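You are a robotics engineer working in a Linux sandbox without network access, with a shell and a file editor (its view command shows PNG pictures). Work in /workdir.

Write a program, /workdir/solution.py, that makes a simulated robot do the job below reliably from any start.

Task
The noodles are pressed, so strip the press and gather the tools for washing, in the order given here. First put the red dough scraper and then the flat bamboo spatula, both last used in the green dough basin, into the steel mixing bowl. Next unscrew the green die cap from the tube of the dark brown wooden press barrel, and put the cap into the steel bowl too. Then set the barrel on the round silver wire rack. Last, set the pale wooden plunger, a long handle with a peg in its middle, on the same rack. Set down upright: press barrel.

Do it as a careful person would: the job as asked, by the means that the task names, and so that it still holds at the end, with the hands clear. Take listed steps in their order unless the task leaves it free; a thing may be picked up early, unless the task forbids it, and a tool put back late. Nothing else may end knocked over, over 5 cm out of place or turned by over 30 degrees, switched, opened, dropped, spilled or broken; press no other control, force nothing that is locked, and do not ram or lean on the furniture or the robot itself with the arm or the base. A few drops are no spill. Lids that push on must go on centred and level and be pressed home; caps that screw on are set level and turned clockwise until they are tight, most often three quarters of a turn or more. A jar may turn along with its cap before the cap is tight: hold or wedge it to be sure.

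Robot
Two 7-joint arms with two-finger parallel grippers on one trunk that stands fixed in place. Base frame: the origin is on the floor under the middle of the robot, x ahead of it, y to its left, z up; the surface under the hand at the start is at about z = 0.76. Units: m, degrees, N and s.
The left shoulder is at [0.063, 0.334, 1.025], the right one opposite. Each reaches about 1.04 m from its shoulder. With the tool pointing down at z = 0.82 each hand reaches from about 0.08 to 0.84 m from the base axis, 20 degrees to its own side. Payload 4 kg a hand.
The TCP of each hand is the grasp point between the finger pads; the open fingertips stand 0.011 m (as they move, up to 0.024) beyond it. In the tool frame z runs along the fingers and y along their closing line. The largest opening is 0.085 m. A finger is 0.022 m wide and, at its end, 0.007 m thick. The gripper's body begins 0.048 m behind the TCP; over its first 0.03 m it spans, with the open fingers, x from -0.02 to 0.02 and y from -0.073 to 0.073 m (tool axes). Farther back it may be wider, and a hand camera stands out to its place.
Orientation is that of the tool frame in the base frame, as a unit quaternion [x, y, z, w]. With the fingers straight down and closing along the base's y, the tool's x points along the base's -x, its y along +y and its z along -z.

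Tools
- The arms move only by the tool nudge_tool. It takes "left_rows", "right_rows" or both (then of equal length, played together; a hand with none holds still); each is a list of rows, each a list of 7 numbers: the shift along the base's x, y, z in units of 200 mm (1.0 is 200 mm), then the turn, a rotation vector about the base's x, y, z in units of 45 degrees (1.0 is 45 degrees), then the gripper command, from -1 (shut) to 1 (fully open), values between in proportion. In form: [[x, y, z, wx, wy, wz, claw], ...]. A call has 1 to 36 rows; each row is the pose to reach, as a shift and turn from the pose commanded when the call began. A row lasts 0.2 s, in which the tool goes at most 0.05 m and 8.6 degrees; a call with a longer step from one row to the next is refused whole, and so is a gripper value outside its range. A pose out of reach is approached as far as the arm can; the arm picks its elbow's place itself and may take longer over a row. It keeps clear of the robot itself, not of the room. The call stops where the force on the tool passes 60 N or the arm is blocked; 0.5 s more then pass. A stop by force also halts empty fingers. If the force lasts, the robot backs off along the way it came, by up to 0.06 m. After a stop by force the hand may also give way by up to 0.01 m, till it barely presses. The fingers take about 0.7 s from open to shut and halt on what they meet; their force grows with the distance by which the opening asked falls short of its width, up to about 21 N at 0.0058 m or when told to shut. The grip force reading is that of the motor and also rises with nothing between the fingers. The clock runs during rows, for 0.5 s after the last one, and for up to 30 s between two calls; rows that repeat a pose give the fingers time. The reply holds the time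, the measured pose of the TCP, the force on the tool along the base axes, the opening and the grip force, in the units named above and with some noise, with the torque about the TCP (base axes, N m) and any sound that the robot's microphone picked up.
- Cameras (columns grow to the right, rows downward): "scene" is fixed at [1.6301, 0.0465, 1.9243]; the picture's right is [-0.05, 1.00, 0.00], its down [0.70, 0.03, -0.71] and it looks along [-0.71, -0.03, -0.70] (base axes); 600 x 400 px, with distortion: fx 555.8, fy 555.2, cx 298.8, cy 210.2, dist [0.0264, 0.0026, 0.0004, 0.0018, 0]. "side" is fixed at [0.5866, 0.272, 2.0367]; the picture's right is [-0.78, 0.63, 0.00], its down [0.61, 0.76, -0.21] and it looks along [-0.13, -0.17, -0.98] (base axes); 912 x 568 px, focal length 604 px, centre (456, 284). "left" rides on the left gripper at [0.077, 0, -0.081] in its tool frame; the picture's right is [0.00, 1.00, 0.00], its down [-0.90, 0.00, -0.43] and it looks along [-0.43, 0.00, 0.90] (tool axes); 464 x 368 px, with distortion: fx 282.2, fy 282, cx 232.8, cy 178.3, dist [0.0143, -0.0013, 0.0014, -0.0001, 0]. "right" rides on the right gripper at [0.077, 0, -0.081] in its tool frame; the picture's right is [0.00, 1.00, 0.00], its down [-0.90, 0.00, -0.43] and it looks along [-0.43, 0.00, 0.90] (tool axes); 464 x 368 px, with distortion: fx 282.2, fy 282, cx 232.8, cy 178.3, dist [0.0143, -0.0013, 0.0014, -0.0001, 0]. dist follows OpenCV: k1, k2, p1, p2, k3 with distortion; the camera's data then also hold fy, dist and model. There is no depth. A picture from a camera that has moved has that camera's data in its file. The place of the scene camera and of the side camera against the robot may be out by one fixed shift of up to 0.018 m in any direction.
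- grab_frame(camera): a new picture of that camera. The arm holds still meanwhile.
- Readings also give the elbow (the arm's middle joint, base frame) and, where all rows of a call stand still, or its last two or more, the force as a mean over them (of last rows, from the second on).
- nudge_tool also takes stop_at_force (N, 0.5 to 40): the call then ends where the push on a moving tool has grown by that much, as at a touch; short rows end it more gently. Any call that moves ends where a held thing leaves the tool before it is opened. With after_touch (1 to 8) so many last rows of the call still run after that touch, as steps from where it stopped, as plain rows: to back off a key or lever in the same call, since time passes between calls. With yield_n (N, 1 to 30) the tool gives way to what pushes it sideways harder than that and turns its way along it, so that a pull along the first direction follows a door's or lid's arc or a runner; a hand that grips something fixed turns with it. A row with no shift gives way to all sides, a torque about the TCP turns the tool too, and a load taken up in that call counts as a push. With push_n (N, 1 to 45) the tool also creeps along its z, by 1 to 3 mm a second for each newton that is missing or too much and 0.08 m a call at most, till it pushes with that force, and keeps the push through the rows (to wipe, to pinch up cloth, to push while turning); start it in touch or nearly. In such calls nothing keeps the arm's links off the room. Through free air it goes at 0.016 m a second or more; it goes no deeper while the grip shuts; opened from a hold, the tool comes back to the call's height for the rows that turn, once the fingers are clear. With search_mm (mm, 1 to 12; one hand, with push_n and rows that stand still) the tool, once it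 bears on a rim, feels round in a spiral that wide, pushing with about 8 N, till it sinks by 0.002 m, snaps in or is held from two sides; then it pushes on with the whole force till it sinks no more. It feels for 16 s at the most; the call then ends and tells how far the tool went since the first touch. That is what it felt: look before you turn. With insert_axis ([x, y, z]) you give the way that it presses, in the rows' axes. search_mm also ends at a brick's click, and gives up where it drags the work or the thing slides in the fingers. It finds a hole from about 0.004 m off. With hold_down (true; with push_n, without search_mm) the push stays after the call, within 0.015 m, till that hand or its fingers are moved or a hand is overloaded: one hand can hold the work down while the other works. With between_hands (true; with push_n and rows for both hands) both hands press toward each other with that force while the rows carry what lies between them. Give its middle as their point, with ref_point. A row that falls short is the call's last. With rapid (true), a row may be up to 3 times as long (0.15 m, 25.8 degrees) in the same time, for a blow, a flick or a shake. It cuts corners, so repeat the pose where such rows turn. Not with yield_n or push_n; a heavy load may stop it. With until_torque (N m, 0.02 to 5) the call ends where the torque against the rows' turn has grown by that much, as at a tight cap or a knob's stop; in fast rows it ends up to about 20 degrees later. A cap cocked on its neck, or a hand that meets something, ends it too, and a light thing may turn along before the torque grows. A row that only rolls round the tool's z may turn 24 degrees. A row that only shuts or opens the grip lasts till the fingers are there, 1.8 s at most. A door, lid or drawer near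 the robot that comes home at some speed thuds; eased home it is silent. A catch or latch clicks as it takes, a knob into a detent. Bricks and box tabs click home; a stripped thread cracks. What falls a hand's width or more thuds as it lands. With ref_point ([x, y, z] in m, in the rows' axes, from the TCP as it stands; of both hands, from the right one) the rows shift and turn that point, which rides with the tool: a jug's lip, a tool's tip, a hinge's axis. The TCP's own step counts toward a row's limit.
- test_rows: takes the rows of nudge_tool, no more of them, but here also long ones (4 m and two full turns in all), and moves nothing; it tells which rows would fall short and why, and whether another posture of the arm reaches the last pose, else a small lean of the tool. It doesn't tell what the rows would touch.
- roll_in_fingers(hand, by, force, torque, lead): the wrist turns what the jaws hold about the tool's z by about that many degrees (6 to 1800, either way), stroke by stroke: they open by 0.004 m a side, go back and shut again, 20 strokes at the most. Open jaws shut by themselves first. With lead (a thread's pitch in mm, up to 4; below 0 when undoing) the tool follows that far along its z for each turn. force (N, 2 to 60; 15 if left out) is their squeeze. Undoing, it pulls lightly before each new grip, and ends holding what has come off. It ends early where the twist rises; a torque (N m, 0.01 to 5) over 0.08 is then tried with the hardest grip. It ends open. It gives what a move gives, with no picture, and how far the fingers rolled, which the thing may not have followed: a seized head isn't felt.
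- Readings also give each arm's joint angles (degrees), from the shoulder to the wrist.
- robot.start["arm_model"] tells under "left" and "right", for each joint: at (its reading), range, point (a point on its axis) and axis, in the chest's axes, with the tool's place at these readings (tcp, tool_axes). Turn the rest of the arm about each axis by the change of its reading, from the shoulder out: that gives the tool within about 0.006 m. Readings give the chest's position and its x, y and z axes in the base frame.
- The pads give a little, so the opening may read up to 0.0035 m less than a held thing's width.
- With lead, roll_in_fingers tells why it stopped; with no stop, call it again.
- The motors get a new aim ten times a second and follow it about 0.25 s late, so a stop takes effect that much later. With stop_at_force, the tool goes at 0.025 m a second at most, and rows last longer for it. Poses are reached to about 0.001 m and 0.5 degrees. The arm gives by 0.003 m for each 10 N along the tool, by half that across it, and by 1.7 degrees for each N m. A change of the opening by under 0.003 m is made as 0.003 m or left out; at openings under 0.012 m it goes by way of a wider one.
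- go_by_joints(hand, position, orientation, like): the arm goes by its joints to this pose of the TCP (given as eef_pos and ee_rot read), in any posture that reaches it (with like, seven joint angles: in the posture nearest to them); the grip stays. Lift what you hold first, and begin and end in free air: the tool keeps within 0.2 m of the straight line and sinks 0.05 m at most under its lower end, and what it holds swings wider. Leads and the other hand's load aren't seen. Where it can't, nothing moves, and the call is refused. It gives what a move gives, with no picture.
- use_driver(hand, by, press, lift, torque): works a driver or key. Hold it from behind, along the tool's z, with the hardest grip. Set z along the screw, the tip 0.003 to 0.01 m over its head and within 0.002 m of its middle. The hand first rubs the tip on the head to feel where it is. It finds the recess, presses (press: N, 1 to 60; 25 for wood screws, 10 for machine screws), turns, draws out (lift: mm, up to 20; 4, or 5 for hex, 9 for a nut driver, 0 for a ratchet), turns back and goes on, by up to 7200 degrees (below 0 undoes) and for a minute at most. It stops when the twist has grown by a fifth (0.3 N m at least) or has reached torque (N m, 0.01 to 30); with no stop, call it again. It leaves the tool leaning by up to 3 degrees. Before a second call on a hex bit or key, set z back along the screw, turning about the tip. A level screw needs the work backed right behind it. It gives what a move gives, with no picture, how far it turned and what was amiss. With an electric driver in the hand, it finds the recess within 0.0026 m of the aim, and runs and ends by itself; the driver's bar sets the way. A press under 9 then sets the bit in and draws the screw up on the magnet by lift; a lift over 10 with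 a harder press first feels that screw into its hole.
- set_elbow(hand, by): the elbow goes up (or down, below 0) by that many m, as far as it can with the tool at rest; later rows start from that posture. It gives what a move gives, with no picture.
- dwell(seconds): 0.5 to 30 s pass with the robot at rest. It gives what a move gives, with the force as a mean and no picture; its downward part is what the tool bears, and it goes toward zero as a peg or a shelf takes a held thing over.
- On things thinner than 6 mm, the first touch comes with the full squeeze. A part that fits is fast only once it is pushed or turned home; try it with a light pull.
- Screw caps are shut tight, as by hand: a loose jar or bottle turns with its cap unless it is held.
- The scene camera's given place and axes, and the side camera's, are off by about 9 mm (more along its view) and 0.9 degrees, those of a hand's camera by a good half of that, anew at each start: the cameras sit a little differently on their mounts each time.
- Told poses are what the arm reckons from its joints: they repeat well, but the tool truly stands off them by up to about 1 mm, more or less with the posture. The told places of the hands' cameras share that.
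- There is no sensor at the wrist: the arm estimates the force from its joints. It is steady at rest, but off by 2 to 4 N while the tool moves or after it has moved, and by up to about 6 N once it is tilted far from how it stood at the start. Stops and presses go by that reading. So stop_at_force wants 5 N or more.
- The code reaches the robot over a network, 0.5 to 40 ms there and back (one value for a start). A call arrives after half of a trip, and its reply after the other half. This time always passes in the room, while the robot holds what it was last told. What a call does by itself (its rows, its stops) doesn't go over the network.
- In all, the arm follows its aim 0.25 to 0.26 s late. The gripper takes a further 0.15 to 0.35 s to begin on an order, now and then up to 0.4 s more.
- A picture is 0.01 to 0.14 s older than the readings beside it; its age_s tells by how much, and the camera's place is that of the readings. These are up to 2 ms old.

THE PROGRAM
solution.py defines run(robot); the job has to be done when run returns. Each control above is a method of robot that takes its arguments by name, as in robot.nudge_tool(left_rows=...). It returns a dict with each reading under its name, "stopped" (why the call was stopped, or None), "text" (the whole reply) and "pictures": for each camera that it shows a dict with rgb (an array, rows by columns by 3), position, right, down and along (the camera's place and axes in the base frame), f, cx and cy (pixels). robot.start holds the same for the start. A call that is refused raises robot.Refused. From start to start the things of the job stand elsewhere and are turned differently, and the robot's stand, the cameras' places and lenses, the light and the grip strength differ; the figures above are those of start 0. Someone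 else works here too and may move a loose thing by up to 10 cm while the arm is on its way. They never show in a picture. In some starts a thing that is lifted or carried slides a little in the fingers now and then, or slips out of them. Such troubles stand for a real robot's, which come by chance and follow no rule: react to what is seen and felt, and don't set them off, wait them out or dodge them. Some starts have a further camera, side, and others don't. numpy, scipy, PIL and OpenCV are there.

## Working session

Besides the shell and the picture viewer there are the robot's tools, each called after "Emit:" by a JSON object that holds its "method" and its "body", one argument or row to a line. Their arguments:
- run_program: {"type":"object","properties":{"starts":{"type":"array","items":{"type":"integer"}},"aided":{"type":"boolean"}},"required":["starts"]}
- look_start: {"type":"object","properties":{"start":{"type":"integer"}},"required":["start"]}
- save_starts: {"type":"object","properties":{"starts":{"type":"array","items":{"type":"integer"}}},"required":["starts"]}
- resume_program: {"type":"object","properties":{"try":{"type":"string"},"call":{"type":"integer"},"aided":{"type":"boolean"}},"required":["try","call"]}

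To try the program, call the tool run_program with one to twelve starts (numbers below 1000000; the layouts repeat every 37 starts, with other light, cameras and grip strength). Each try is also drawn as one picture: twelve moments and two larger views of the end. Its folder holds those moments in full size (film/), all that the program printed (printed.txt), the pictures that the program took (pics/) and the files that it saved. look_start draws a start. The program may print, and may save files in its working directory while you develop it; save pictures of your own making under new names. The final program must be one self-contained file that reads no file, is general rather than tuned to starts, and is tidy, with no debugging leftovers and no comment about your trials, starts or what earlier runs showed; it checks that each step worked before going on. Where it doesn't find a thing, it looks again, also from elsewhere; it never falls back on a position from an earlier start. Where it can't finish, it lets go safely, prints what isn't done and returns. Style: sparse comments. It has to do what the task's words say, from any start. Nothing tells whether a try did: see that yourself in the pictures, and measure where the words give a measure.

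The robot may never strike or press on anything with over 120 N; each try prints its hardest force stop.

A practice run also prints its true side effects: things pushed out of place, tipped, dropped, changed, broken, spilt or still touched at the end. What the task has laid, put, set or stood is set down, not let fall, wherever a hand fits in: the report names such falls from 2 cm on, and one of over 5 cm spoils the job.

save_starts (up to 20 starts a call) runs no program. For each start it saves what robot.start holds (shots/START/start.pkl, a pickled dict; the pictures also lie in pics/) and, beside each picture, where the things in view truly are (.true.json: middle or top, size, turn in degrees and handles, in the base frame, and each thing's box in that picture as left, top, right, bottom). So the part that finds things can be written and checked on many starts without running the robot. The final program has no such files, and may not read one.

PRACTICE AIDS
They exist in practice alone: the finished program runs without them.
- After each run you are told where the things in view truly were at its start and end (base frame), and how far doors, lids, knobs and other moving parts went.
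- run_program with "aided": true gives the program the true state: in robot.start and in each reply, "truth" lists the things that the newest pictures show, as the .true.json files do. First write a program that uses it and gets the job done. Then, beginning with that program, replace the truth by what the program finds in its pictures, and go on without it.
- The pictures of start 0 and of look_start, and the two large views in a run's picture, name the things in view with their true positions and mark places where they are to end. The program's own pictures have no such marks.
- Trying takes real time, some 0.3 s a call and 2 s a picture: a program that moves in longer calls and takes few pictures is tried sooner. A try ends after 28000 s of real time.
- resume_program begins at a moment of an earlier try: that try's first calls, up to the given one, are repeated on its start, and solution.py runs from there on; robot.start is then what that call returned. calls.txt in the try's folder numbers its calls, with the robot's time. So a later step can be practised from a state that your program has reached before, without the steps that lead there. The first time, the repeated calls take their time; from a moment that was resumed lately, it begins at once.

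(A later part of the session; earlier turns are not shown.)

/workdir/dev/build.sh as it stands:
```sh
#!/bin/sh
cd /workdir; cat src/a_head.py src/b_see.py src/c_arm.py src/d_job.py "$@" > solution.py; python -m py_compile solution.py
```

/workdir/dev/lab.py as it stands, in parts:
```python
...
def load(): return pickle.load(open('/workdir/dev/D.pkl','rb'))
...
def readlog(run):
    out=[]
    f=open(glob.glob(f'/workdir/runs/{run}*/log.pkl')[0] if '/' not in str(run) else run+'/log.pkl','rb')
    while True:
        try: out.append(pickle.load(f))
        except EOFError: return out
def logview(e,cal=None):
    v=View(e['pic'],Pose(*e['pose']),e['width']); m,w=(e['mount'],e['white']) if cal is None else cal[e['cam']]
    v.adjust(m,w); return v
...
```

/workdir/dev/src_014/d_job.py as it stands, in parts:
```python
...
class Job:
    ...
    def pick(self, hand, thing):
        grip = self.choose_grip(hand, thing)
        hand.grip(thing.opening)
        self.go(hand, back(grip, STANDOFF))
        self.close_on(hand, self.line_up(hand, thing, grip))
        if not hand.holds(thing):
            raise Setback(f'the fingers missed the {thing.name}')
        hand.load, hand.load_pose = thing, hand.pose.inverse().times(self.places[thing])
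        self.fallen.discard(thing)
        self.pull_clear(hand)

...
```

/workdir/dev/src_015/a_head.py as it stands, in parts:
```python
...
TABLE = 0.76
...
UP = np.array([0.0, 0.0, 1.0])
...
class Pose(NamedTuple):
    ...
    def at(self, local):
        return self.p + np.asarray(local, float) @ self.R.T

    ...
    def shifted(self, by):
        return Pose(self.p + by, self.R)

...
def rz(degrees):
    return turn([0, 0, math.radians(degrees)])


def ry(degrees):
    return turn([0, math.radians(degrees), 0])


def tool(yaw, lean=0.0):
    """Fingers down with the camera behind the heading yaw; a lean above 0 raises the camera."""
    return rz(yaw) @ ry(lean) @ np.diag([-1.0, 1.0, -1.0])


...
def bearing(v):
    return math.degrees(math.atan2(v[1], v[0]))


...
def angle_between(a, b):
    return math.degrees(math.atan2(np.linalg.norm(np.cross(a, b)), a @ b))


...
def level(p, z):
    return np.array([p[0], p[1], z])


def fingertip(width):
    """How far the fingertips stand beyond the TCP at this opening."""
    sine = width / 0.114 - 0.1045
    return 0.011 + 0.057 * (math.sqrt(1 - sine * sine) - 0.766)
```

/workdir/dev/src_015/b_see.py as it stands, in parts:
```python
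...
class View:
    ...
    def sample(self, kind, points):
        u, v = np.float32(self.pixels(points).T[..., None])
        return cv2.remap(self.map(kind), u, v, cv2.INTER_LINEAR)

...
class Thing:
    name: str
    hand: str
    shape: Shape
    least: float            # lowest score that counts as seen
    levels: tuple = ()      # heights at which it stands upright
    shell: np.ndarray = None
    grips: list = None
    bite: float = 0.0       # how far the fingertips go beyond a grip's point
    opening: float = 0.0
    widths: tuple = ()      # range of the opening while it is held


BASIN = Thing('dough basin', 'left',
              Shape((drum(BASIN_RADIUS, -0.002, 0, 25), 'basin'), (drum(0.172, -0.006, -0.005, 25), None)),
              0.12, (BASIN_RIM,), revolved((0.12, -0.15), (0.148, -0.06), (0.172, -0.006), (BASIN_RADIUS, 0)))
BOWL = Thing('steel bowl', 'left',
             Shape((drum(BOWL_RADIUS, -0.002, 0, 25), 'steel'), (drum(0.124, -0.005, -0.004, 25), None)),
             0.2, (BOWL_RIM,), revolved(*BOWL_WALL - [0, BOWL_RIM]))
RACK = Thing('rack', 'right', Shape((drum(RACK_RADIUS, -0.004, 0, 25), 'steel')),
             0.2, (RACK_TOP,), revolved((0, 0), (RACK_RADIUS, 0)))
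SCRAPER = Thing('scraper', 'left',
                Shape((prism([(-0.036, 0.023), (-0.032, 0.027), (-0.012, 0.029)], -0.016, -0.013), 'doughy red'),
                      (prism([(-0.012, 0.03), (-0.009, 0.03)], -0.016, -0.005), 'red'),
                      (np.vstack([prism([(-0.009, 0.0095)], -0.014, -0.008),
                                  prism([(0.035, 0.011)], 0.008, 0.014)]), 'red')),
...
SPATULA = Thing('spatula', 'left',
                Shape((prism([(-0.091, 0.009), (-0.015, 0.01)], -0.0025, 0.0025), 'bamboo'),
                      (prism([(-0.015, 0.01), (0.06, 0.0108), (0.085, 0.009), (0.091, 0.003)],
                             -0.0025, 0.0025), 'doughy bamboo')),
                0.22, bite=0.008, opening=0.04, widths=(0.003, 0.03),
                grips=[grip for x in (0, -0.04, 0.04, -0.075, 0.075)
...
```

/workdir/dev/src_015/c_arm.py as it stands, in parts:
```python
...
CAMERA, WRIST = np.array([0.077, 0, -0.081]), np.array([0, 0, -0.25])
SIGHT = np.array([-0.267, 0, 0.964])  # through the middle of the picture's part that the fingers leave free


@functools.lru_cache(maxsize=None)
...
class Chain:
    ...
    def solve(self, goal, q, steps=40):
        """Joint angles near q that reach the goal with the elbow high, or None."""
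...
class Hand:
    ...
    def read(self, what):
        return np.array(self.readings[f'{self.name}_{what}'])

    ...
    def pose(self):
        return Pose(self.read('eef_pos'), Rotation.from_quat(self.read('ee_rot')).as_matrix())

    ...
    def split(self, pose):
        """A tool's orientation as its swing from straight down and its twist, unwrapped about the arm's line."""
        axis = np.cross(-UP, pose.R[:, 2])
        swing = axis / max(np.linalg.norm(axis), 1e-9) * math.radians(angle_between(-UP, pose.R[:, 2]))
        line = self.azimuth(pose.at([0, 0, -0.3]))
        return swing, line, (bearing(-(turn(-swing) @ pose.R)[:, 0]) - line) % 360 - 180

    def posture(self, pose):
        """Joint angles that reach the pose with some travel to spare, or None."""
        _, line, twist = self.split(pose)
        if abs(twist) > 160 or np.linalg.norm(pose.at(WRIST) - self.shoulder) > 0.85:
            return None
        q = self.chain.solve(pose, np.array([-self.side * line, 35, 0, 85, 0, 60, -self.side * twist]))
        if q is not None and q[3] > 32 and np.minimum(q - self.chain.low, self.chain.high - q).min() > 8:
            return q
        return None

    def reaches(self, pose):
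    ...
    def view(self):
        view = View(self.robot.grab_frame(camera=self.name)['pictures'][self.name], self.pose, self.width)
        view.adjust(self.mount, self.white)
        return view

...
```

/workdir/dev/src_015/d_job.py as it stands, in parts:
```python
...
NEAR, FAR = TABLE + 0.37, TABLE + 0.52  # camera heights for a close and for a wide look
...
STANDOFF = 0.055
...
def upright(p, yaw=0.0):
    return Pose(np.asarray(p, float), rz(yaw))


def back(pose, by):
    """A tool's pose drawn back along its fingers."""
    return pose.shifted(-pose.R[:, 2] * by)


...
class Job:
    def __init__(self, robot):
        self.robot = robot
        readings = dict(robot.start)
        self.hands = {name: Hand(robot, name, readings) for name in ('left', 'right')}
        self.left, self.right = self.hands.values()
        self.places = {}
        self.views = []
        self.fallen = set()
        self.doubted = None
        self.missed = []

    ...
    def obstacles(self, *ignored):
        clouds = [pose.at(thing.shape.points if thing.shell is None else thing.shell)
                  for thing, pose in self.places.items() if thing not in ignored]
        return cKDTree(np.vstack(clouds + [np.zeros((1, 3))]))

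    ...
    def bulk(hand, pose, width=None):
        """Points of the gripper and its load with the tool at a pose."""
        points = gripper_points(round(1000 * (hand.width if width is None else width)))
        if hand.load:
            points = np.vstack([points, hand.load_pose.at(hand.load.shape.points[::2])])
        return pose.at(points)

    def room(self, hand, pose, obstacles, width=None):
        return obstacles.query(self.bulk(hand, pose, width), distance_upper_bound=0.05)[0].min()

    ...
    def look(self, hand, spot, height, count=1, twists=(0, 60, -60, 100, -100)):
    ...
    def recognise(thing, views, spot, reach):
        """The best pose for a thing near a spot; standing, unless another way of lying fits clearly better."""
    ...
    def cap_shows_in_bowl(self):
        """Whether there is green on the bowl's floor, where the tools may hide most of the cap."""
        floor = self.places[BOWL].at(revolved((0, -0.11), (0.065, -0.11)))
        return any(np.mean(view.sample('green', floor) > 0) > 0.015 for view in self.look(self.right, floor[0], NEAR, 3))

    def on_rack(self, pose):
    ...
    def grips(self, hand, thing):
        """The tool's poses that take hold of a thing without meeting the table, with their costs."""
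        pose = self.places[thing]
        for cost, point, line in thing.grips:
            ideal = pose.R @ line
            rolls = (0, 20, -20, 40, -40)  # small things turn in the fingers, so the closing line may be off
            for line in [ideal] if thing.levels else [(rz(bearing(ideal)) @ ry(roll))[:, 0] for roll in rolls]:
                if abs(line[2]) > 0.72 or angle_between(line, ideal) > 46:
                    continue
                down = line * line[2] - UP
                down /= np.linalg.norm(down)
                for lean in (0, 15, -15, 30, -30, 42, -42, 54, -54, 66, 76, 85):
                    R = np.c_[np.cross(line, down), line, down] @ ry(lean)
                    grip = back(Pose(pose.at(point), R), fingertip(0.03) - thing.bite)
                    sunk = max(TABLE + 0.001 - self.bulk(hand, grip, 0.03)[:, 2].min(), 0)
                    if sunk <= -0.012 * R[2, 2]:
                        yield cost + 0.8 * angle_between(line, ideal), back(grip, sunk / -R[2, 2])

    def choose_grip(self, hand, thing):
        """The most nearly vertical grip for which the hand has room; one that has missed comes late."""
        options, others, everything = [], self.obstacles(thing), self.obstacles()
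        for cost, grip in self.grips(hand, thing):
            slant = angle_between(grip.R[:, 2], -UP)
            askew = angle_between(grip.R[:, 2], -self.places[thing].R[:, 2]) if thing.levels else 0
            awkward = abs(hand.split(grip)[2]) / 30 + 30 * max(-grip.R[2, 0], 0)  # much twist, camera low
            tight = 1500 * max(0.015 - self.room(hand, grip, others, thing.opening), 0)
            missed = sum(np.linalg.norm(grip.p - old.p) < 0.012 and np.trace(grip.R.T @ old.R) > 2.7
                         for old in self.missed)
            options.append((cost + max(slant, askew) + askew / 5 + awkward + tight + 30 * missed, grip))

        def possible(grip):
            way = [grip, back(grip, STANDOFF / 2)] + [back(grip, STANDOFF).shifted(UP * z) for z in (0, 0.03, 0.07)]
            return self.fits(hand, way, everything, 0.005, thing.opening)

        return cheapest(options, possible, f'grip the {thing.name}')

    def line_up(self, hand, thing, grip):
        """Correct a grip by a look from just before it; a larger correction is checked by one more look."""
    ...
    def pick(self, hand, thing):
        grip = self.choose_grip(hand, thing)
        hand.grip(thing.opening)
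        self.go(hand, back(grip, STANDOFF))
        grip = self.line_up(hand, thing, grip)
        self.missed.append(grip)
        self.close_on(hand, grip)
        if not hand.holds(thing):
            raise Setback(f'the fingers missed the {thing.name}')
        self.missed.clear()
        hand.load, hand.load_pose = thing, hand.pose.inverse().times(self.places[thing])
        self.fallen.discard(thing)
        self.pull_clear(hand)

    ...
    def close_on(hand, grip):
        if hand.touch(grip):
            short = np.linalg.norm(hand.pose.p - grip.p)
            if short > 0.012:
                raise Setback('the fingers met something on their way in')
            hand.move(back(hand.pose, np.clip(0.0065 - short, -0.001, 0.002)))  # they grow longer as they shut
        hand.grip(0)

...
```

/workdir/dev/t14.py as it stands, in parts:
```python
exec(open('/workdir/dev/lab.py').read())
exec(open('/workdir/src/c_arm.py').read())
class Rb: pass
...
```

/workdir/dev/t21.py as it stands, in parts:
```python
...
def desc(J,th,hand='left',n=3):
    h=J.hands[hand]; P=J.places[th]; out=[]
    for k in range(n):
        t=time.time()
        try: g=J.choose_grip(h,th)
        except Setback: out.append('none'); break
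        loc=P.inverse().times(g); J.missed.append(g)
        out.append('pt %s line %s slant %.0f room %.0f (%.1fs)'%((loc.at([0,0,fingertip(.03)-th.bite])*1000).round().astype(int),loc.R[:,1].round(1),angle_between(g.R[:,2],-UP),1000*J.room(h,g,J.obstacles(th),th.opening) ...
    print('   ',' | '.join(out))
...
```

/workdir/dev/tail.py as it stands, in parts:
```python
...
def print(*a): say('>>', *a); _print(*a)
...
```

View /workdir/runs/015_start105/film.png

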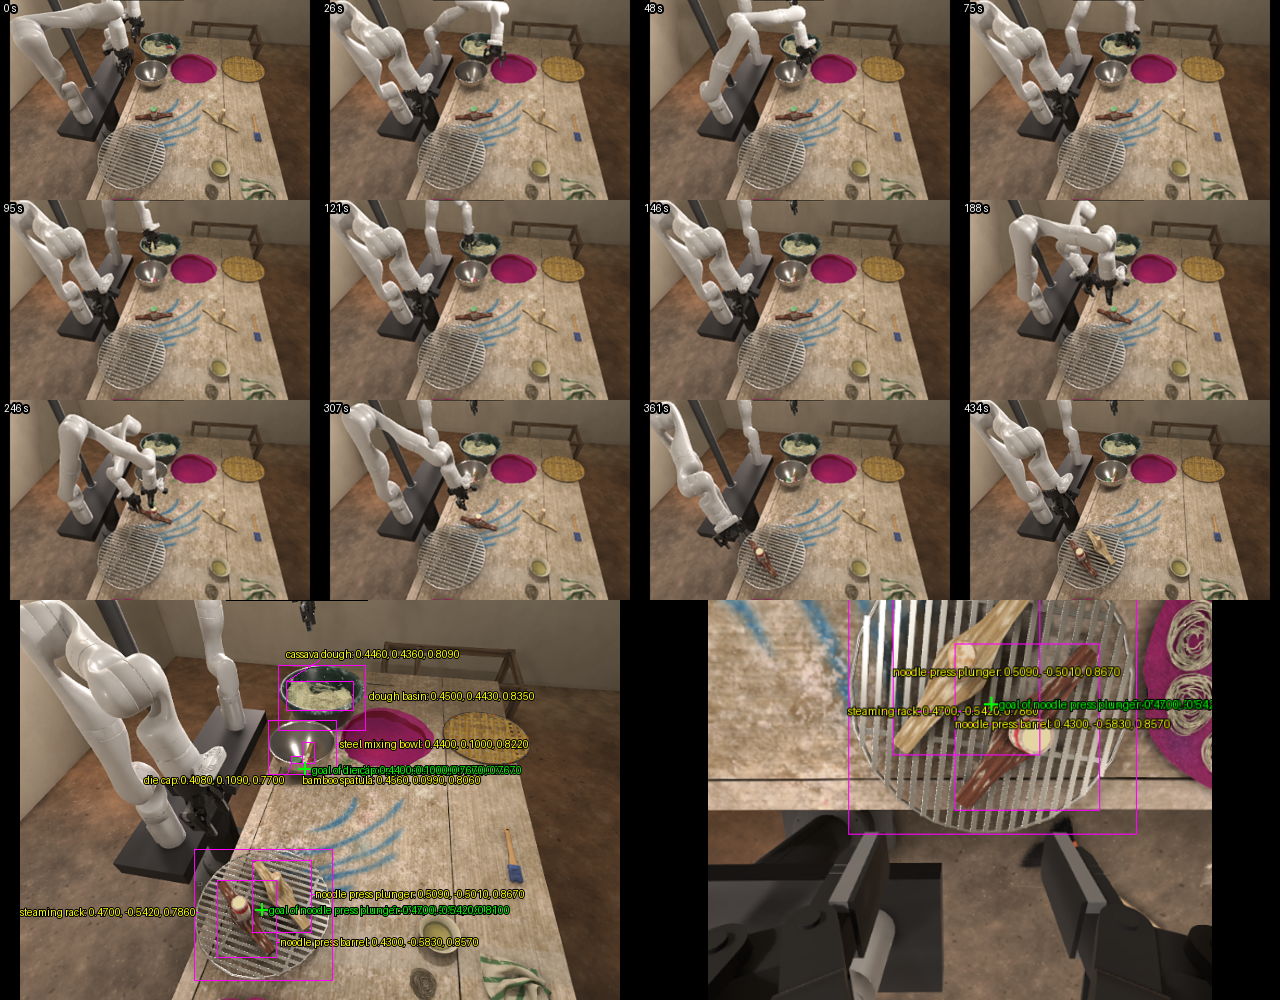

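```bash
cd /workdir; python - <<'E'
import glob,re
for r in sorted(glob.glob('runs/01[0-5]_*')):
    L=open(r+'/debug.txt').read().split('\n'); out=[]; last=None; on=False
    for i,l in enumerate(L):
        if 'see spatula' in l:
            last=l; on=True
        if 'DROP spatula' in l or 'see barrel' in l: break
        if on and 'CHECK FAILED' in l: out.append('CF')
        if on and 'shut left' in l:
            m=re.search(r'z ([\d.]+) slant (\d+) w ([\d.]+)',l); t=re.search(r'touch z ([\d.]+) goal ([\d.]+)',L[i-1]+L[i-2])
            s=re.search(r'q ([\d.]+) at \[(.*?)\] yaw (\S+) tilt (\d+)',last)
            out.append('q%s z%s t%s|%s s%s w%s'%(s[1][1:],s[2].split()[2][1:],s[4],(t[1][1:5]+'/'+t[2][1:5]) if t else 'free '+m[1][1:5],m[2],m[3][1:5]))
    print(r[5:].replace('start',''),'; '.join(out))
E
```

```text
010_11 q.49 z.854 t165|.874/.868 s15 w.021
010_14 q.48 z.854 t164|.876/.869 s0 w.004
010_26 q.47 z.853 t12|.872/.869 s0 w.020
010_32 q.47 z.854 t161|.873/.869 s0 w.020
010_34 q.47 z.852 t164|.873/.865 s30 w.020
010_35 q.49 z.852 t8|.874/.867 s0 w.020
011_10 CF; q.45 z.854 t162|.875/.869 s0 w.020
011_12 q.45 z.854 t6|.874/.867 s30 w.020
011_13 q.47 z.854 t157|.874/.869 s0 w.021
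011_16 q.48 z.855 t9|.873/.870 s0 w.020
011_18 q.47 z.854 t10|.873/.869 s0 w.020
011_21 q.47 z.855 t157|.874/.870 s0 w.020
011_24 q.47 z.854 t163|.873/.869 s0 w.020
011_29 q.48 z.854 t158|.876/.869 s0 w.002; q.47 z.856 t159|.872/.871 s0 w.021
011_30 q.46 z.855 t17|.875/.868 s30 w.021
011_32 q.47 z.854 t8|.872/.869 s0 w.020
011_5 CF; q.47 z.852 t164|.873/.868 s0 w.020
011_8 q.47 z.856 t25|.879/.869 s25 w.000; q.50 z.859 t151|.881/.872 s29 w.000; q.50 z.858 t3|.881/.873 s0 w.000; q.68 z.855 t8|.873/.870 s0 w.020
012_10 q.44 z.853 t13|.875/.868 s0 w.020
012_12 q.44 z.853 t160|.873/.867 s15 w.020
012_17 q.48 z.855 t163|.876/.870 s0 w.020
012_20 q.47 z.855 t160|.874/.870 s0 w.021
012_21 q.46 z.855 t11|.874/.870 s0 w.020
012_27 q.46 z.854 t8|.873/.869 s0 w.021
012_3 q.49 z.854 t164|.877/.869 s15 w.021
012_7 q.47 z.854 t12|.873/.869 s0 w.020
013_10 q.44 z.854 t13|.874/.869 s0 w.020
013_12 q.45 z.855 t16|.876/.869 s15 w.021
013_17 q.47 z.854 t14|.873/.869 s0 w.020
013_21 q.46 z.854 t10|.874/.869 s0 w.020
013_3 q.48 z.854 t3|.874/.867 s30 w.021
013_7 q.47 z.854 t13|.874/.869 s0 w.020
014_15 q.46 z.855 t5|.878/.869 s20 w.004
014_17 q.48 z.854 t158|.875/.870 s0 w.021
014_19 q.46 z.855 t156|free .873 s0 w.020
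014_22 q.46 z.857 t152|free .874 s0 w.020
014_23 q.43 z.856 t164|free .873 s0 w.021
014_25 q.48 z.853 t158|.874/.868 s0 w.021
014_6 q.47 z.856 t157|.875/.871 s0 w.020
014_9 q.46 z.854 t158|.873/.870 s0 w.020
015_101 q.43 z.853 t160|.874/.868 s0 w.020
015_102 q.50 z.854 t167|.873/.869 s0 w.020
015_103 q.45 z.856 t5|.874/.871 s0 w.020
015_104 q.44 z.854 t2|.874/.867 s30 w.020
015_105 q.47 z.853 t164|.874/.868 s0 w.021
015_106 q.50 z.853 t163|.875/.868 s0 w.020
015_107 q.44 z.855 t12|.874/.871 s0 w.020
015_108 CF; q.45 z.853 t163|.877/.868 s20 w.000; q.34 z.868 t73|.883/.880 s40 w.004
015_109 q.48 z.854 t157|.873/.870 s0 w.021
015_110 q.48 z.854 t165|.873/.869 s0 w.021
015_111 q.48 z.854 t8|.874/.869 s0 w.021
015_112 q.48 z.854 t161|.873/.869 s0 w.021
```

```bash
cd /workdir; python - <<'E'
import glob,re
for r in sorted(glob.glob('runs/01[0-5]_*')):
    L=open(r+'/debug.txt').read().split('\n'); out=[]
    for i,l in enumerate(L):
        m=re.search(r'touch z ([\d.]+) goal ([\d.]+).* w ([\d.]+)',l)
        if m and float(m[1])>.85 and .026<float(m[3])<.039 and abs(float(m[1])-float(m[2]))>.003: out.append('%s%+.0f'%('B' if float(m[3])>.033 else 'P',1000*(float(m[1])-float(m[2]))))
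        if 'NO TOUCH' in l: out.append(l[:70])
    if out: print(r[5:].replace('start',''),out,end=' ')
E
sed -i 's#for line in \[ideal\] if thing.levels else \[(rz(bearing(ideal)) @ ry(roll))\[:, 0\] for roll in rolls\]:#XX#' src/d_job.py; grep -n -B8 -A14 XX src/d_job.py
```

```text
010_11 ['B+3', 'P+5'] 010_32 ['P+4'] 011_10 ['P+105'] 011_16 ['B+5'] 011_21 ['P+106'] 011_29 ['B+4'] 011_32 ['P+4'] 012_3 ['B-32'] 014_22 ['B+4'] 014_25 ['B+4', 'P+3'] 015_104 ['P+3', 'P+5'] 015_105 ['B+6'] 015_112 ['P+4'] 215-    # Picking up and setting down
216-
217-    def grips(self, hand, thing):
218-        """The tool's poses that take hold of a thing without meeting the table, with their costs."""
219-        pose = self.places[thing]
220-        for cost, point, line in thing.grips:
221-            ideal = pose.R @ line
222-            rolls = (0, 20, -20, 40, -40)  # small things turn in the fingers, so the closing line may be off
223:            XX
224-                if abs(line[2]) > 0.72 or angle_between(line, ideal) > 46:
225-                    continue
226-                down = line * line[2] - UP
227-                down /= np.linalg.norm(down)
228-                for lean in (0, 15, -15, 30, -30, 42, -42, 54, -54, 66, 76, 85):
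229-                    R = np.c_[np.cross(line, down), line, down] @ ry(lean)
230-                    grip = back(Pose(pose.at(point), R), fingertip(0.03) - thing.bite)
231-                    sunk = max(TABLE + 0.001 - self.bulk(hand, grip, 0.03)[:, 2].min(), 0)
232-                    if sunk <= -0.012 * R[2, 2]:
233-                        yield cost + 0.8 * angle_between(line, ideal), back(grip, sunk / -R[2, 2])
234-
235-    def choose_grip(self, hand, thing):
236-        """The most nearly vertical grip for which the hand has room; one that has missed comes late."""
237-        options, others, everything = [], self.obstacles(thing), self.obstacles()
```

```bash
cd /workdir; python - <<'E'
s=open('src/d_job.py').read()
old=s[s.index("        pose = self.places[thing]\n        for cost, point, line in thing.grips:"):s.index("    def choose_grip(")]
new='''        for cost, point, line in thing.closing_lines(self.places[thing]):
            down = line * line[2] - UP
            down /= np.linalg.norm(down)
            for lean in (0, 15, -15, 30, -30, 42, -42, 54, -54, 66, 76, 85):
                R = np.c_[np.cross(line, down), line, down] @ ry(lean)
                grip = back(Pose(point, R), fingertip(0.03) - thing.bite)
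                sunk = max(TABLE + 0.001 - self.bulk(hand, grip, 0.03)[:, 2].min(), 0)
                if sunk <= -0.012 * R[2, 2]:
                    yield cost, back(grip, sunk / -R[2, 2])

'''
s=s.replace(old,new)
s=s.replace('''        return any(np.mean(view.sample('green', floor) > 0) > 0.015 for view in self.look(self.right, floor[0], NEAR, 3))
''','''        views = self.look(self.right, floor[0], NEAR, 3)
        return any(np.mean(view.sample('green', floor) > 0) > 0.015 for view in views)
''')
open('src/d_job.py','w').write(s)
s=open('src/b_see.py').read()
s=s.replace('''    widths: tuple = ()      # range of the opening while it is held
''','''    widths: tuple = ()      # range of the opening while it is held

    def closing_lines(self, pose):
        """Its grips in the base frame. Small things turn in the fingers, so their lines may be off, and best level."""
        for cost, point, own_line in self.grips:
            ideal = pose.R @ own_line
            if not self.levels:
                for roll in (0, 20, -20, 40, -40):
                    line = rz(bearing(ideal)) @ ry(roll)[:, 0]
                    off = angle_between(line, ideal)
                    if off < 46:
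                        yield cost + 1.5 * abs(roll) + off / 2, pose.at(point), line
            elif abs(ideal[2]) < 0.72:
                yield cost, pose.at(point), ideal
''')
open('src/b_see.py','w').write(s)
E
cat >> dev/t21.py <<'E'
by={e['n']:e for e in readlog('runs/015_start108')}
J=Job(r); J.places={BOWL:upright([.34,0,.885]),BASIN:upright([.35,.343,.911])}
cal=pickle.load(open('runs/015_start108/cal.pkl','rb'))
P,q=Job.recognise(SPATULA,[logview(by[n]) for n in (80,82,84)],np.array([.257,.311,.85]),.13); J.places[SPATULA]=P; print(P.p,q,P.tilt); desc(J,SPATULA,n=5)
E
python dev/t21.py | cut -c1-330
```

```text
start17 scraper (59, 61, 63) q 0.58 [ 1. -1. -0.] tilt 57 58 slant 46 askew 15 cam 0.63 0.6s 0.5s
    pt [26  0  6] line [ 0.2  0.9 -0.2] slant 46 room 5 (0.5s) | pt [ 9  0 -2] line [-0.  1.  0.] slant 48 room 6 (0.5s) | pt [26  0  6] line [-0.  1.  0.] slant 42 room 9 (0.5s)
start17 scraper (93, 95, 97) q 0.44 [1. 1. 0.] tilt 68 70 no grip 0.6s 0.7s
    none
_start6 scraper (59, 61, 63) q 0.83 [-0. -1. -2.] tilt 154 154 slant 46 askew 128 cam 0.63 0.6s 0.5s
    pt [-22  24 -13] line [ 1.  -0.   0.1] slant 46 room 39 (0.5s) | pt [-22  24 -13] line [-1.   0.  -0.1] slant 46 room 39 (0.6s) | pt [-22  24 -13] line [ 1.  -0.   0.1] slant 46 room 39 (0.7s)
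_start6 scraper (75, 77, 79) q 0.83 [-1. -1. -3.] tilt 158 157 slant 46 askew 133 cam 0.63 0.6s 0.6s
    pt [-22  24 -13] line [ 1. -0.  0.] slant 46 room 37 (0.6s) | pt [-22  24 -13] line [ 0.7 -0.1  0.7] slant 36 room 30 (0.6s) | pt [-22  24 -13] line [-1.  0. -0.] slant 46 room 37 (0.6s)
start15 scraper (96, 98, 100) q 0.35 [-14.  -1.  -5.] tilt 63 83 no grip 0.6s 0.7s
    none
start15 scraper (34, 36, 38) q 0.60 [-1.  3.  2.] tilt 4 0 slant 0 askew 4 cam 0.00 0.6s 0.5s
    pt [ 9  0 -2] line [-0.  1. -0.] slant 0 room 30 (0.5s) | pt [26  0  6] line [-0.  1. -0.] slant 0 room 44 (0.5s) | pt [ 9  0 -2] line [-0.  1. -0.] slant 0 room 30 (0.5s)
start12 spatula (67, 69, 71) q 0.42 [-1.  5. -0.] tilt 7 7 slant 15 askew 19 cam 0.26 0.5s 0.6s
    pt [0 0 0] line [0.  1.  0.1] slant 15 room 19 (0.5s) | pt [0 0 0] line [-0.  -1.  -0.1] slant 15 room 14 (0.5s) | pt [0 0 0] line [0.  1.  0.1] slant 15 room 19 (0.6s) | pt [40  0  0] line [0.  1.  0.1] slant 15 room 11 (0.6s)
start30 spatula (67, 69, 71) q 0.47 [-0. -1. -1.] tilt 2 7 slant 30 askew 31 cam 0.50 0.5s 0.7s
    pt [0 0 0] line [0. 1. 0.] slant 30 room 15 (0.6s) | pt [40  0  0] line [0. 1. 0.] slant 15 room 12 (0.6s) | pt [75  0  0] line [-0. -1. -0.] slant 0 room 6 (0.6s) | pt [75  0  0] line [0. 1. 0.] slant 0 room 6 (0.6s)
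_start5 spatula (67, 69, 71) q 0.44 [-2. -2. -2.] tilt 7 7 slant 0 askew 7 cam 0.00 0.6s 0.6s
    pt [0 0 0] line [0.  1.  0.1] slant 0 room 16 (0.6s) | pt [0 0 0] line [-0.  -1.  -0.1] slant 0 room 16 (0.6s) | pt [40  0  0] line [-0.  -1.  -0.1] slant 0 room 15 (0.6s) | pt [40  0  0] line [0.  1.  0.1] slant 0 room 15 (0.6s)
start25 spatula (129, 131, 133) q 0.22 [ 0.  1. -3.] tilt 5 0 no grip 0.5s 0.1s
    none
start25 die cap (439, 441, 443) q 0.84 [-0. -0.  1.] tilt 9 0 slant 15 askew 24 cam 0.26 0.9s 0.3s
    pt [-1  0  2] line [ 0.3 -1.  -0. ] slant 15 room 10 (0.3s) | pt [-1  0  2] line [-0.5  0.9 -0. ] slant 15 room 19 (0.3s) | pt [0 0 2] line [-0.7 -0.7 -0.2] slant 15 room 15 (0.3s)
[0.256 0.312 0.853] 0.4471319019794464 178.83413335038884
    pt [0 0 0] line [-0.  1.  0.] slant 30 room 6 (0.7s) | pt [0 0 0] line [ 0.  -0.9 -0.4] slant 20 room 20 (0.7s) | pt [0 0 0] line [-0.   0.9  0.4] slant 20 room 20 (0.7s) | pt [0 0 0] line [-0.  1.  0.] slant 30 room 6 (0.7s) | pt [40  0  0] line [-0.  1.  0.] slant 42 room 10 (0.7s)
```

```bash
cd /workdir; cat > dev/t24.py <<'E'
__name__='x'
exec(open('/workdir/dev/t17.py').read())
J=Job(r); h=J.left; print(h.chain.low,h.chain.high)
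for by_ in (.311,.361,.411,.461,.511):
  J.places={BOWL:upright([.34,by_-.311,.885]),BASIN:upright([.35,by_+.032,.911])}; P=J.places[SPATULA]=upright([.257,by_,.854],99)
  O=J.obstacles(SPATULA); print('y',by_)
  for yaw in (99,279):
    out=[]
    for lean in (0,8,15,22,30,-15):
        g=back(Pose(P.p,tool(yaw,lean)),fingertip(.03)-.008); s=''
        for w in (g,back(g,STANDOFF),back(g,STANDOFF).shifted(UP*.07)):
            _,line,twist=h.split(w); q=h.chain.solve(w,np.array([-line,35,0,85,0,60,-twist]))
            if q is None: s+=' X'
            else:
                m=np.minimum(q-h.chain.low,h.chain.high-q); s+=' j%d:%.0f'%(m.argmin()+1,m.min())
        out.append('l%d tw%.0f r%.0f%s'%(lean,twist,1000*J.room(h,g,O,.04),s))
    print('  ',yaw,' | '.join(out))
E
python dev/t24.py
```

```text
[-175. -126. -175.    2. -175. -117. -175.] [175. 126. 175. 145. 175. 117. 175.]
y 0.311
   99 l0 tw-74 r18 j4:2 j4:8 j4:18 | l8 tw-89 r18 j4:1 j4:7 j4:17 | l15 tw-103 r19 j4:0 j4:7 j4:16 | l22 tw-114 r18 j4:0 j4:7 j4:16 | l30 tw-125 r14 j4:1 j4:8 j4:16 | l-15 tw-52 r3 j4:6 j4:12 j4:21
   279 l0 tw106 r18 j4:2 j4:8 j4:18 | l8 tw119 r17 j4:4 j4:10 j4:20 | l15 tw128 r13 j4:6 j4:12 j4:21 | l22 tw136 r10 j4:8 j4:15 j4:23 | l30 tw142 r6 j4:11 j4:19 j4:26 | l-15 tw77 r17 j4:0 j4:7 j4:16
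y 0.361
   99 l0 tw-89 r18 j4:2 j4:9 j4:18 | l8 tw-104 r18 j4:2 j4:9 j4:19 | l15 tw-115 r19 j4:3 j4:10 j4:19 | l22 tw-125 r18 j4:5 j4:12 j4:20 | l30 tw-133 r14 j4:7 j4:14 j4:21 | l-15 tw-63 r3 j4:3 j4:10 j4:19
   279 l0 tw91 r18 j4:2 j4:9 j4:18 | l8 tw106 r17 j4:2 j4:9 j4:19 | l15 tw117 r13 j4:3 j4:10 j4:19 | l22 tw126 r10 j4:4 j4:11 j4:20 | l30 tw134 r6 j4:7 j4:14 j4:21 | l-15 tw65 r17 j4:3 j4:10 j4:19
y 0.411
   99 l0 tw-103 r18 j4:4 j4:10 j4:20 | l8 tw-115 r18 j4:6 j4:12 j4:21 | l15 tw-125 r19 j4:8 j4:15 j4:23 | l22 tw-132 r18 j4:10 j4:17 j4:25 | l30 tw-139 r14 j4:14 j4:20 j4:27 | l-15 tw-76 r3 j4:2 j4:8 j4:18
   279 l0 tw77 r18 j4:4 j4:10 j4:20 | l8 tw92 r17 j4:3 j4:9 j4:19 | l15 tw104 r13 j4:2 j4:8 j4:18 | l22 tw115 r10 j4:2 j4:9 j4:17 | l30 tw125 r6 j4:3 j4:10 j4:17 | l-15 tw55 r17 j4:8 j4:15 j4:23
y 0.461
   99 l0 tw-114 r18 j4:7 j4:13 j4:23 | l8 tw-125 r18 j4:11 j4:17 j4:25 | l15 tw-132 r19 j4:14 j4:20 j4:28 | l22 tw-138 r18 j4:17 j4:24 j4:31 | l30 tw-143 r14 j7:19 j7:21 j7:26 | l-15 tw-90 r3 j4:3 j4:9 j4:18
   279 l0 tw66 r18 j4:7 j4:13 j4:23 | l8 tw79 r17 j4:5 j4:11 j4:20 | l15 tw90 r13 j4:3 j4:9 j4:18 | l22 tw102 r10 j4:2 j4:8 j4:16 | l30 tw113 r6 j4:1 j4:7 j4:15 | l-15 tw48 r17 j4:14 j4:20 j4:28
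y 0.511
   99 l0 tw-123 r18 j4:12 j4:18 j4:27 | l8 tw-132 r18 j4:16 j4:22 j4:31 | l15 tw-138 r19 j4:20 j4:26 j7:34 | l22 tw-142 r18 j7:23 j7:25 j7:28 | l30 tw-146 r14 j7:19 j7:20 j7:23 | l-15 tw-102 r3 j4:5 j4:11 j4:20
   279 l0 tw57 r18 j4:12 j4:18 j4:27 | l8 tw67 r17 j4:8 j4:14 j4:23 | l15 tw78 r13 j4:5 j4:11 j4:20 | l22 tw89 r10 j4:3 j4:8 j4:17 | l30 tw101 r6 j4:1 j4:6 j4:14 | l-15 tw42 r17 j4:20 j4:26 j4:34
```

```bash
cd /workdir; python - <<'E'
s=open('src/c_arm.py').read()
s=s.replace("""        if q is not None and q[3] > 32 and np.minimum(q - self.chain.low, self.chain.high - q).min() > 8:
            return q
        return None
""","""        if q is not None and np.all(q > self.chain.low + SPARE_BELOW) and np.all(q < self.chain.high - SPARE_ABOVE):
            return q
        return None
""")
s=s.replace("""that the fingers leave free
""","""that the fingers leave free
SPARE_BELOW, SPARE_ABOVE = (8, 8, 8, 30, 8, 8, 8), (8, 8, 8, 3.5, 8, 8, 8)  # joint travel kept in reserve, degrees
""")
open('src/c_arm.py','w').write(s)
s=open('src/d_job.py').read()
s=s.replace("""        grip = self.choose_grip(hand, thing)
        hand.grip(thing.opening)
""","""        grip = self.choose_grip(hand, thing)
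        self.tried.append(grip)
        hand.grip(thing.opening)
""").replace("""        grip = self.line_up(hand, thing, grip)
        self.missed.append(grip)
        self.close_on(hand, grip)
""","""        self.close_on(hand, self.line_up(hand, thing, grip))
""").replace("self.missed","self.tried")
s=s.replace("""            missed = sum(np.linalg.norm(grip.p - old.p) < 0.012 and np.trace(grip.R.T @ old.R) > 2.7
                         for old in self.tried)
            options.append((cost + max(slant, askew) + askew / 5 + awkward + tight + 30 * missed, grip))
""","""            failures = sum(np.linalg.norm(grip.p - old.p) < 0.015 and np.trace(grip.R.T @ old.R) > 2.7
                           for old in self.tried)
            options.append((cost + max(slant, askew) + askew / 5 + awkward + tight + 40 * (failures // 2), grip))
""").replace("one that has missed comes late","one that has failed twice comes late")
s=s.replace("(0, 15, -15, 30, -30, 42, -42, 54, -54, 66, 76, 85)","(0, 10, -10, 20, -20, 30, -30, 42, -42, 54, -54, 66, 76, 85)")
open('src/d_job.py','w').write(s)
E
sed -i 's/J.missed.append(g)/J.tried+=[g,g]/' dev/t21.py; python dev/t21.py | cut -c1-330 | sed -n '13,30p'; python - <<'E'
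import json,glob
rows={}
for s in range(37):
    import pickle
    f=glob.glob(f'/workdir/shots/{s}/pics/*.true.json')
    T={}
    for x in f:
        d=json.load(open(x)); d=d.get('things',d) if isinstance(d,dict) else d
        for t in d:
            if 'centre' in t: T[t['name']]=t['centre']
    rows.setdefault(tuple(T.get('bamboo spatula',[0,0])[:2]),[]).append(s)
for k in sorted(rows): print(k,rows[k],end='; ')
E
```

```text
start12 spatula (67, 69, 71) q 0.42 [-1.  5. -0.] tilt 7 7 slant 0 askew 7 cam 0.00 0.5s 0.6s
    pt [0 0 0] line [-0.  -1.  -0.1] slant 0 room 19 (0.6s) | pt [0 0 0] line [0.  1.  0.1] slant 0 room 19 (0.6s) | pt [40  0  0] line [-0.  -1.  -0.1] slant 0 room 16 (0.6s) | pt [40  0  0] line [0.  1.  0.1] slant 0 room 16 (0.7s)
start30 spatula (67, 69, 71) q 0.47 [-0. -1. -1.] tilt 2 7 slant 0 askew 2 cam 0.00 0.6s 0.6s
    pt [0 0 0] line [-0. -1. -0.] slant 0 room 18 (0.7s) | pt [0 0 0] line [0. 1. 0.] slant 0 room 18 (0.6s) | pt [40  0  0] line [-0. -1. -0.] slant 0 room 17 (0.7s) | pt [40  0  0] line [0. 1. 0.] slant 0 room 17 (0.7s)
_start5 spatula (67, 69, 71) q 0.44 [-2. -2. -2.] tilt 7 7 slant 0 askew 7 cam 0.00 0.5s 0.6s
    pt [0 0 0] line [0.  1.  0.1] slant 0 room 16 (0.6s) | pt [0 0 0] line [-0.  -1.  -0.1] slant 0 room 16 (0.6s) | pt [40  0  0] line [-0.  -1.  -0.1] slant 0 room 15 (0.6s) | pt [40  0  0] line [0.  1.  0.1] slant 0 room 15 (0.6s)
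start25 spatula (129, 131, 133) q 0.22 [ 0.  1. -3.] tilt 5 0 no grip 0.4s 0.1s
    none
start25 die cap (439, 441, 443) q 0.84 [-0. -0.  1.] tilt 9 0 slant 10 askew 19 cam -0.17 0.8s 0.4s
    pt [0 0 1] line [-0.7  0.7 -0.1] slant 10 room 15 (0.4s) | pt [-1  0  2] line [ 0.3 -1.  -0. ] slant 20 room 12 (0.4s) | pt [0 0 1] line [-0.9 -0.5 -0.2] slant 10 room 14 (0.4s)
[0.256 0.312 0.853] 0.4471319019794464 178.83413335038884
    pt [0 0 0] line [-0.  1.  0.] slant 10 room 15 (0.6s) | pt [0 0 0] line [ 0. -1. -0.] slant 10 room 10 (0.6s) | pt [0 0 0] line [-0.  1.  0.] slant 10 room 15 (0.7s) | pt [0 0 0] line [ 0. -1. -0.] slant 42 room 9 (0.7s) | pt [40  0  0] line [-0.  1.  0.] slant 30 room 15 (0.7s)
(0.257, 0.311) [34]; (0.257, 0.411) [3, 11, 12, 15, 30]; (0.257, 0.511) [26, 29]; (0.307, 0.361) [2, 5, 23]; (0.307, 0.461) [0, 9, 14, 17, 20, 35, 36]; (0.357, 0.411) [4, 7, 8, 13, 16, 21, 28, 31, 33]; (0.357, 0.511) [24]; (0.407, 0.361) [1, 10, 18, 19, 27]; (0.407, 0.461) [6, 22, 25]; (0.457, 0.461) [32]; 
```

```bash
cd /workdir; awk 'length>120{print FILENAME": "FNR": "length}' src/*.py; dev/build.sh dev/tail.py
```

```text
(no output)
```

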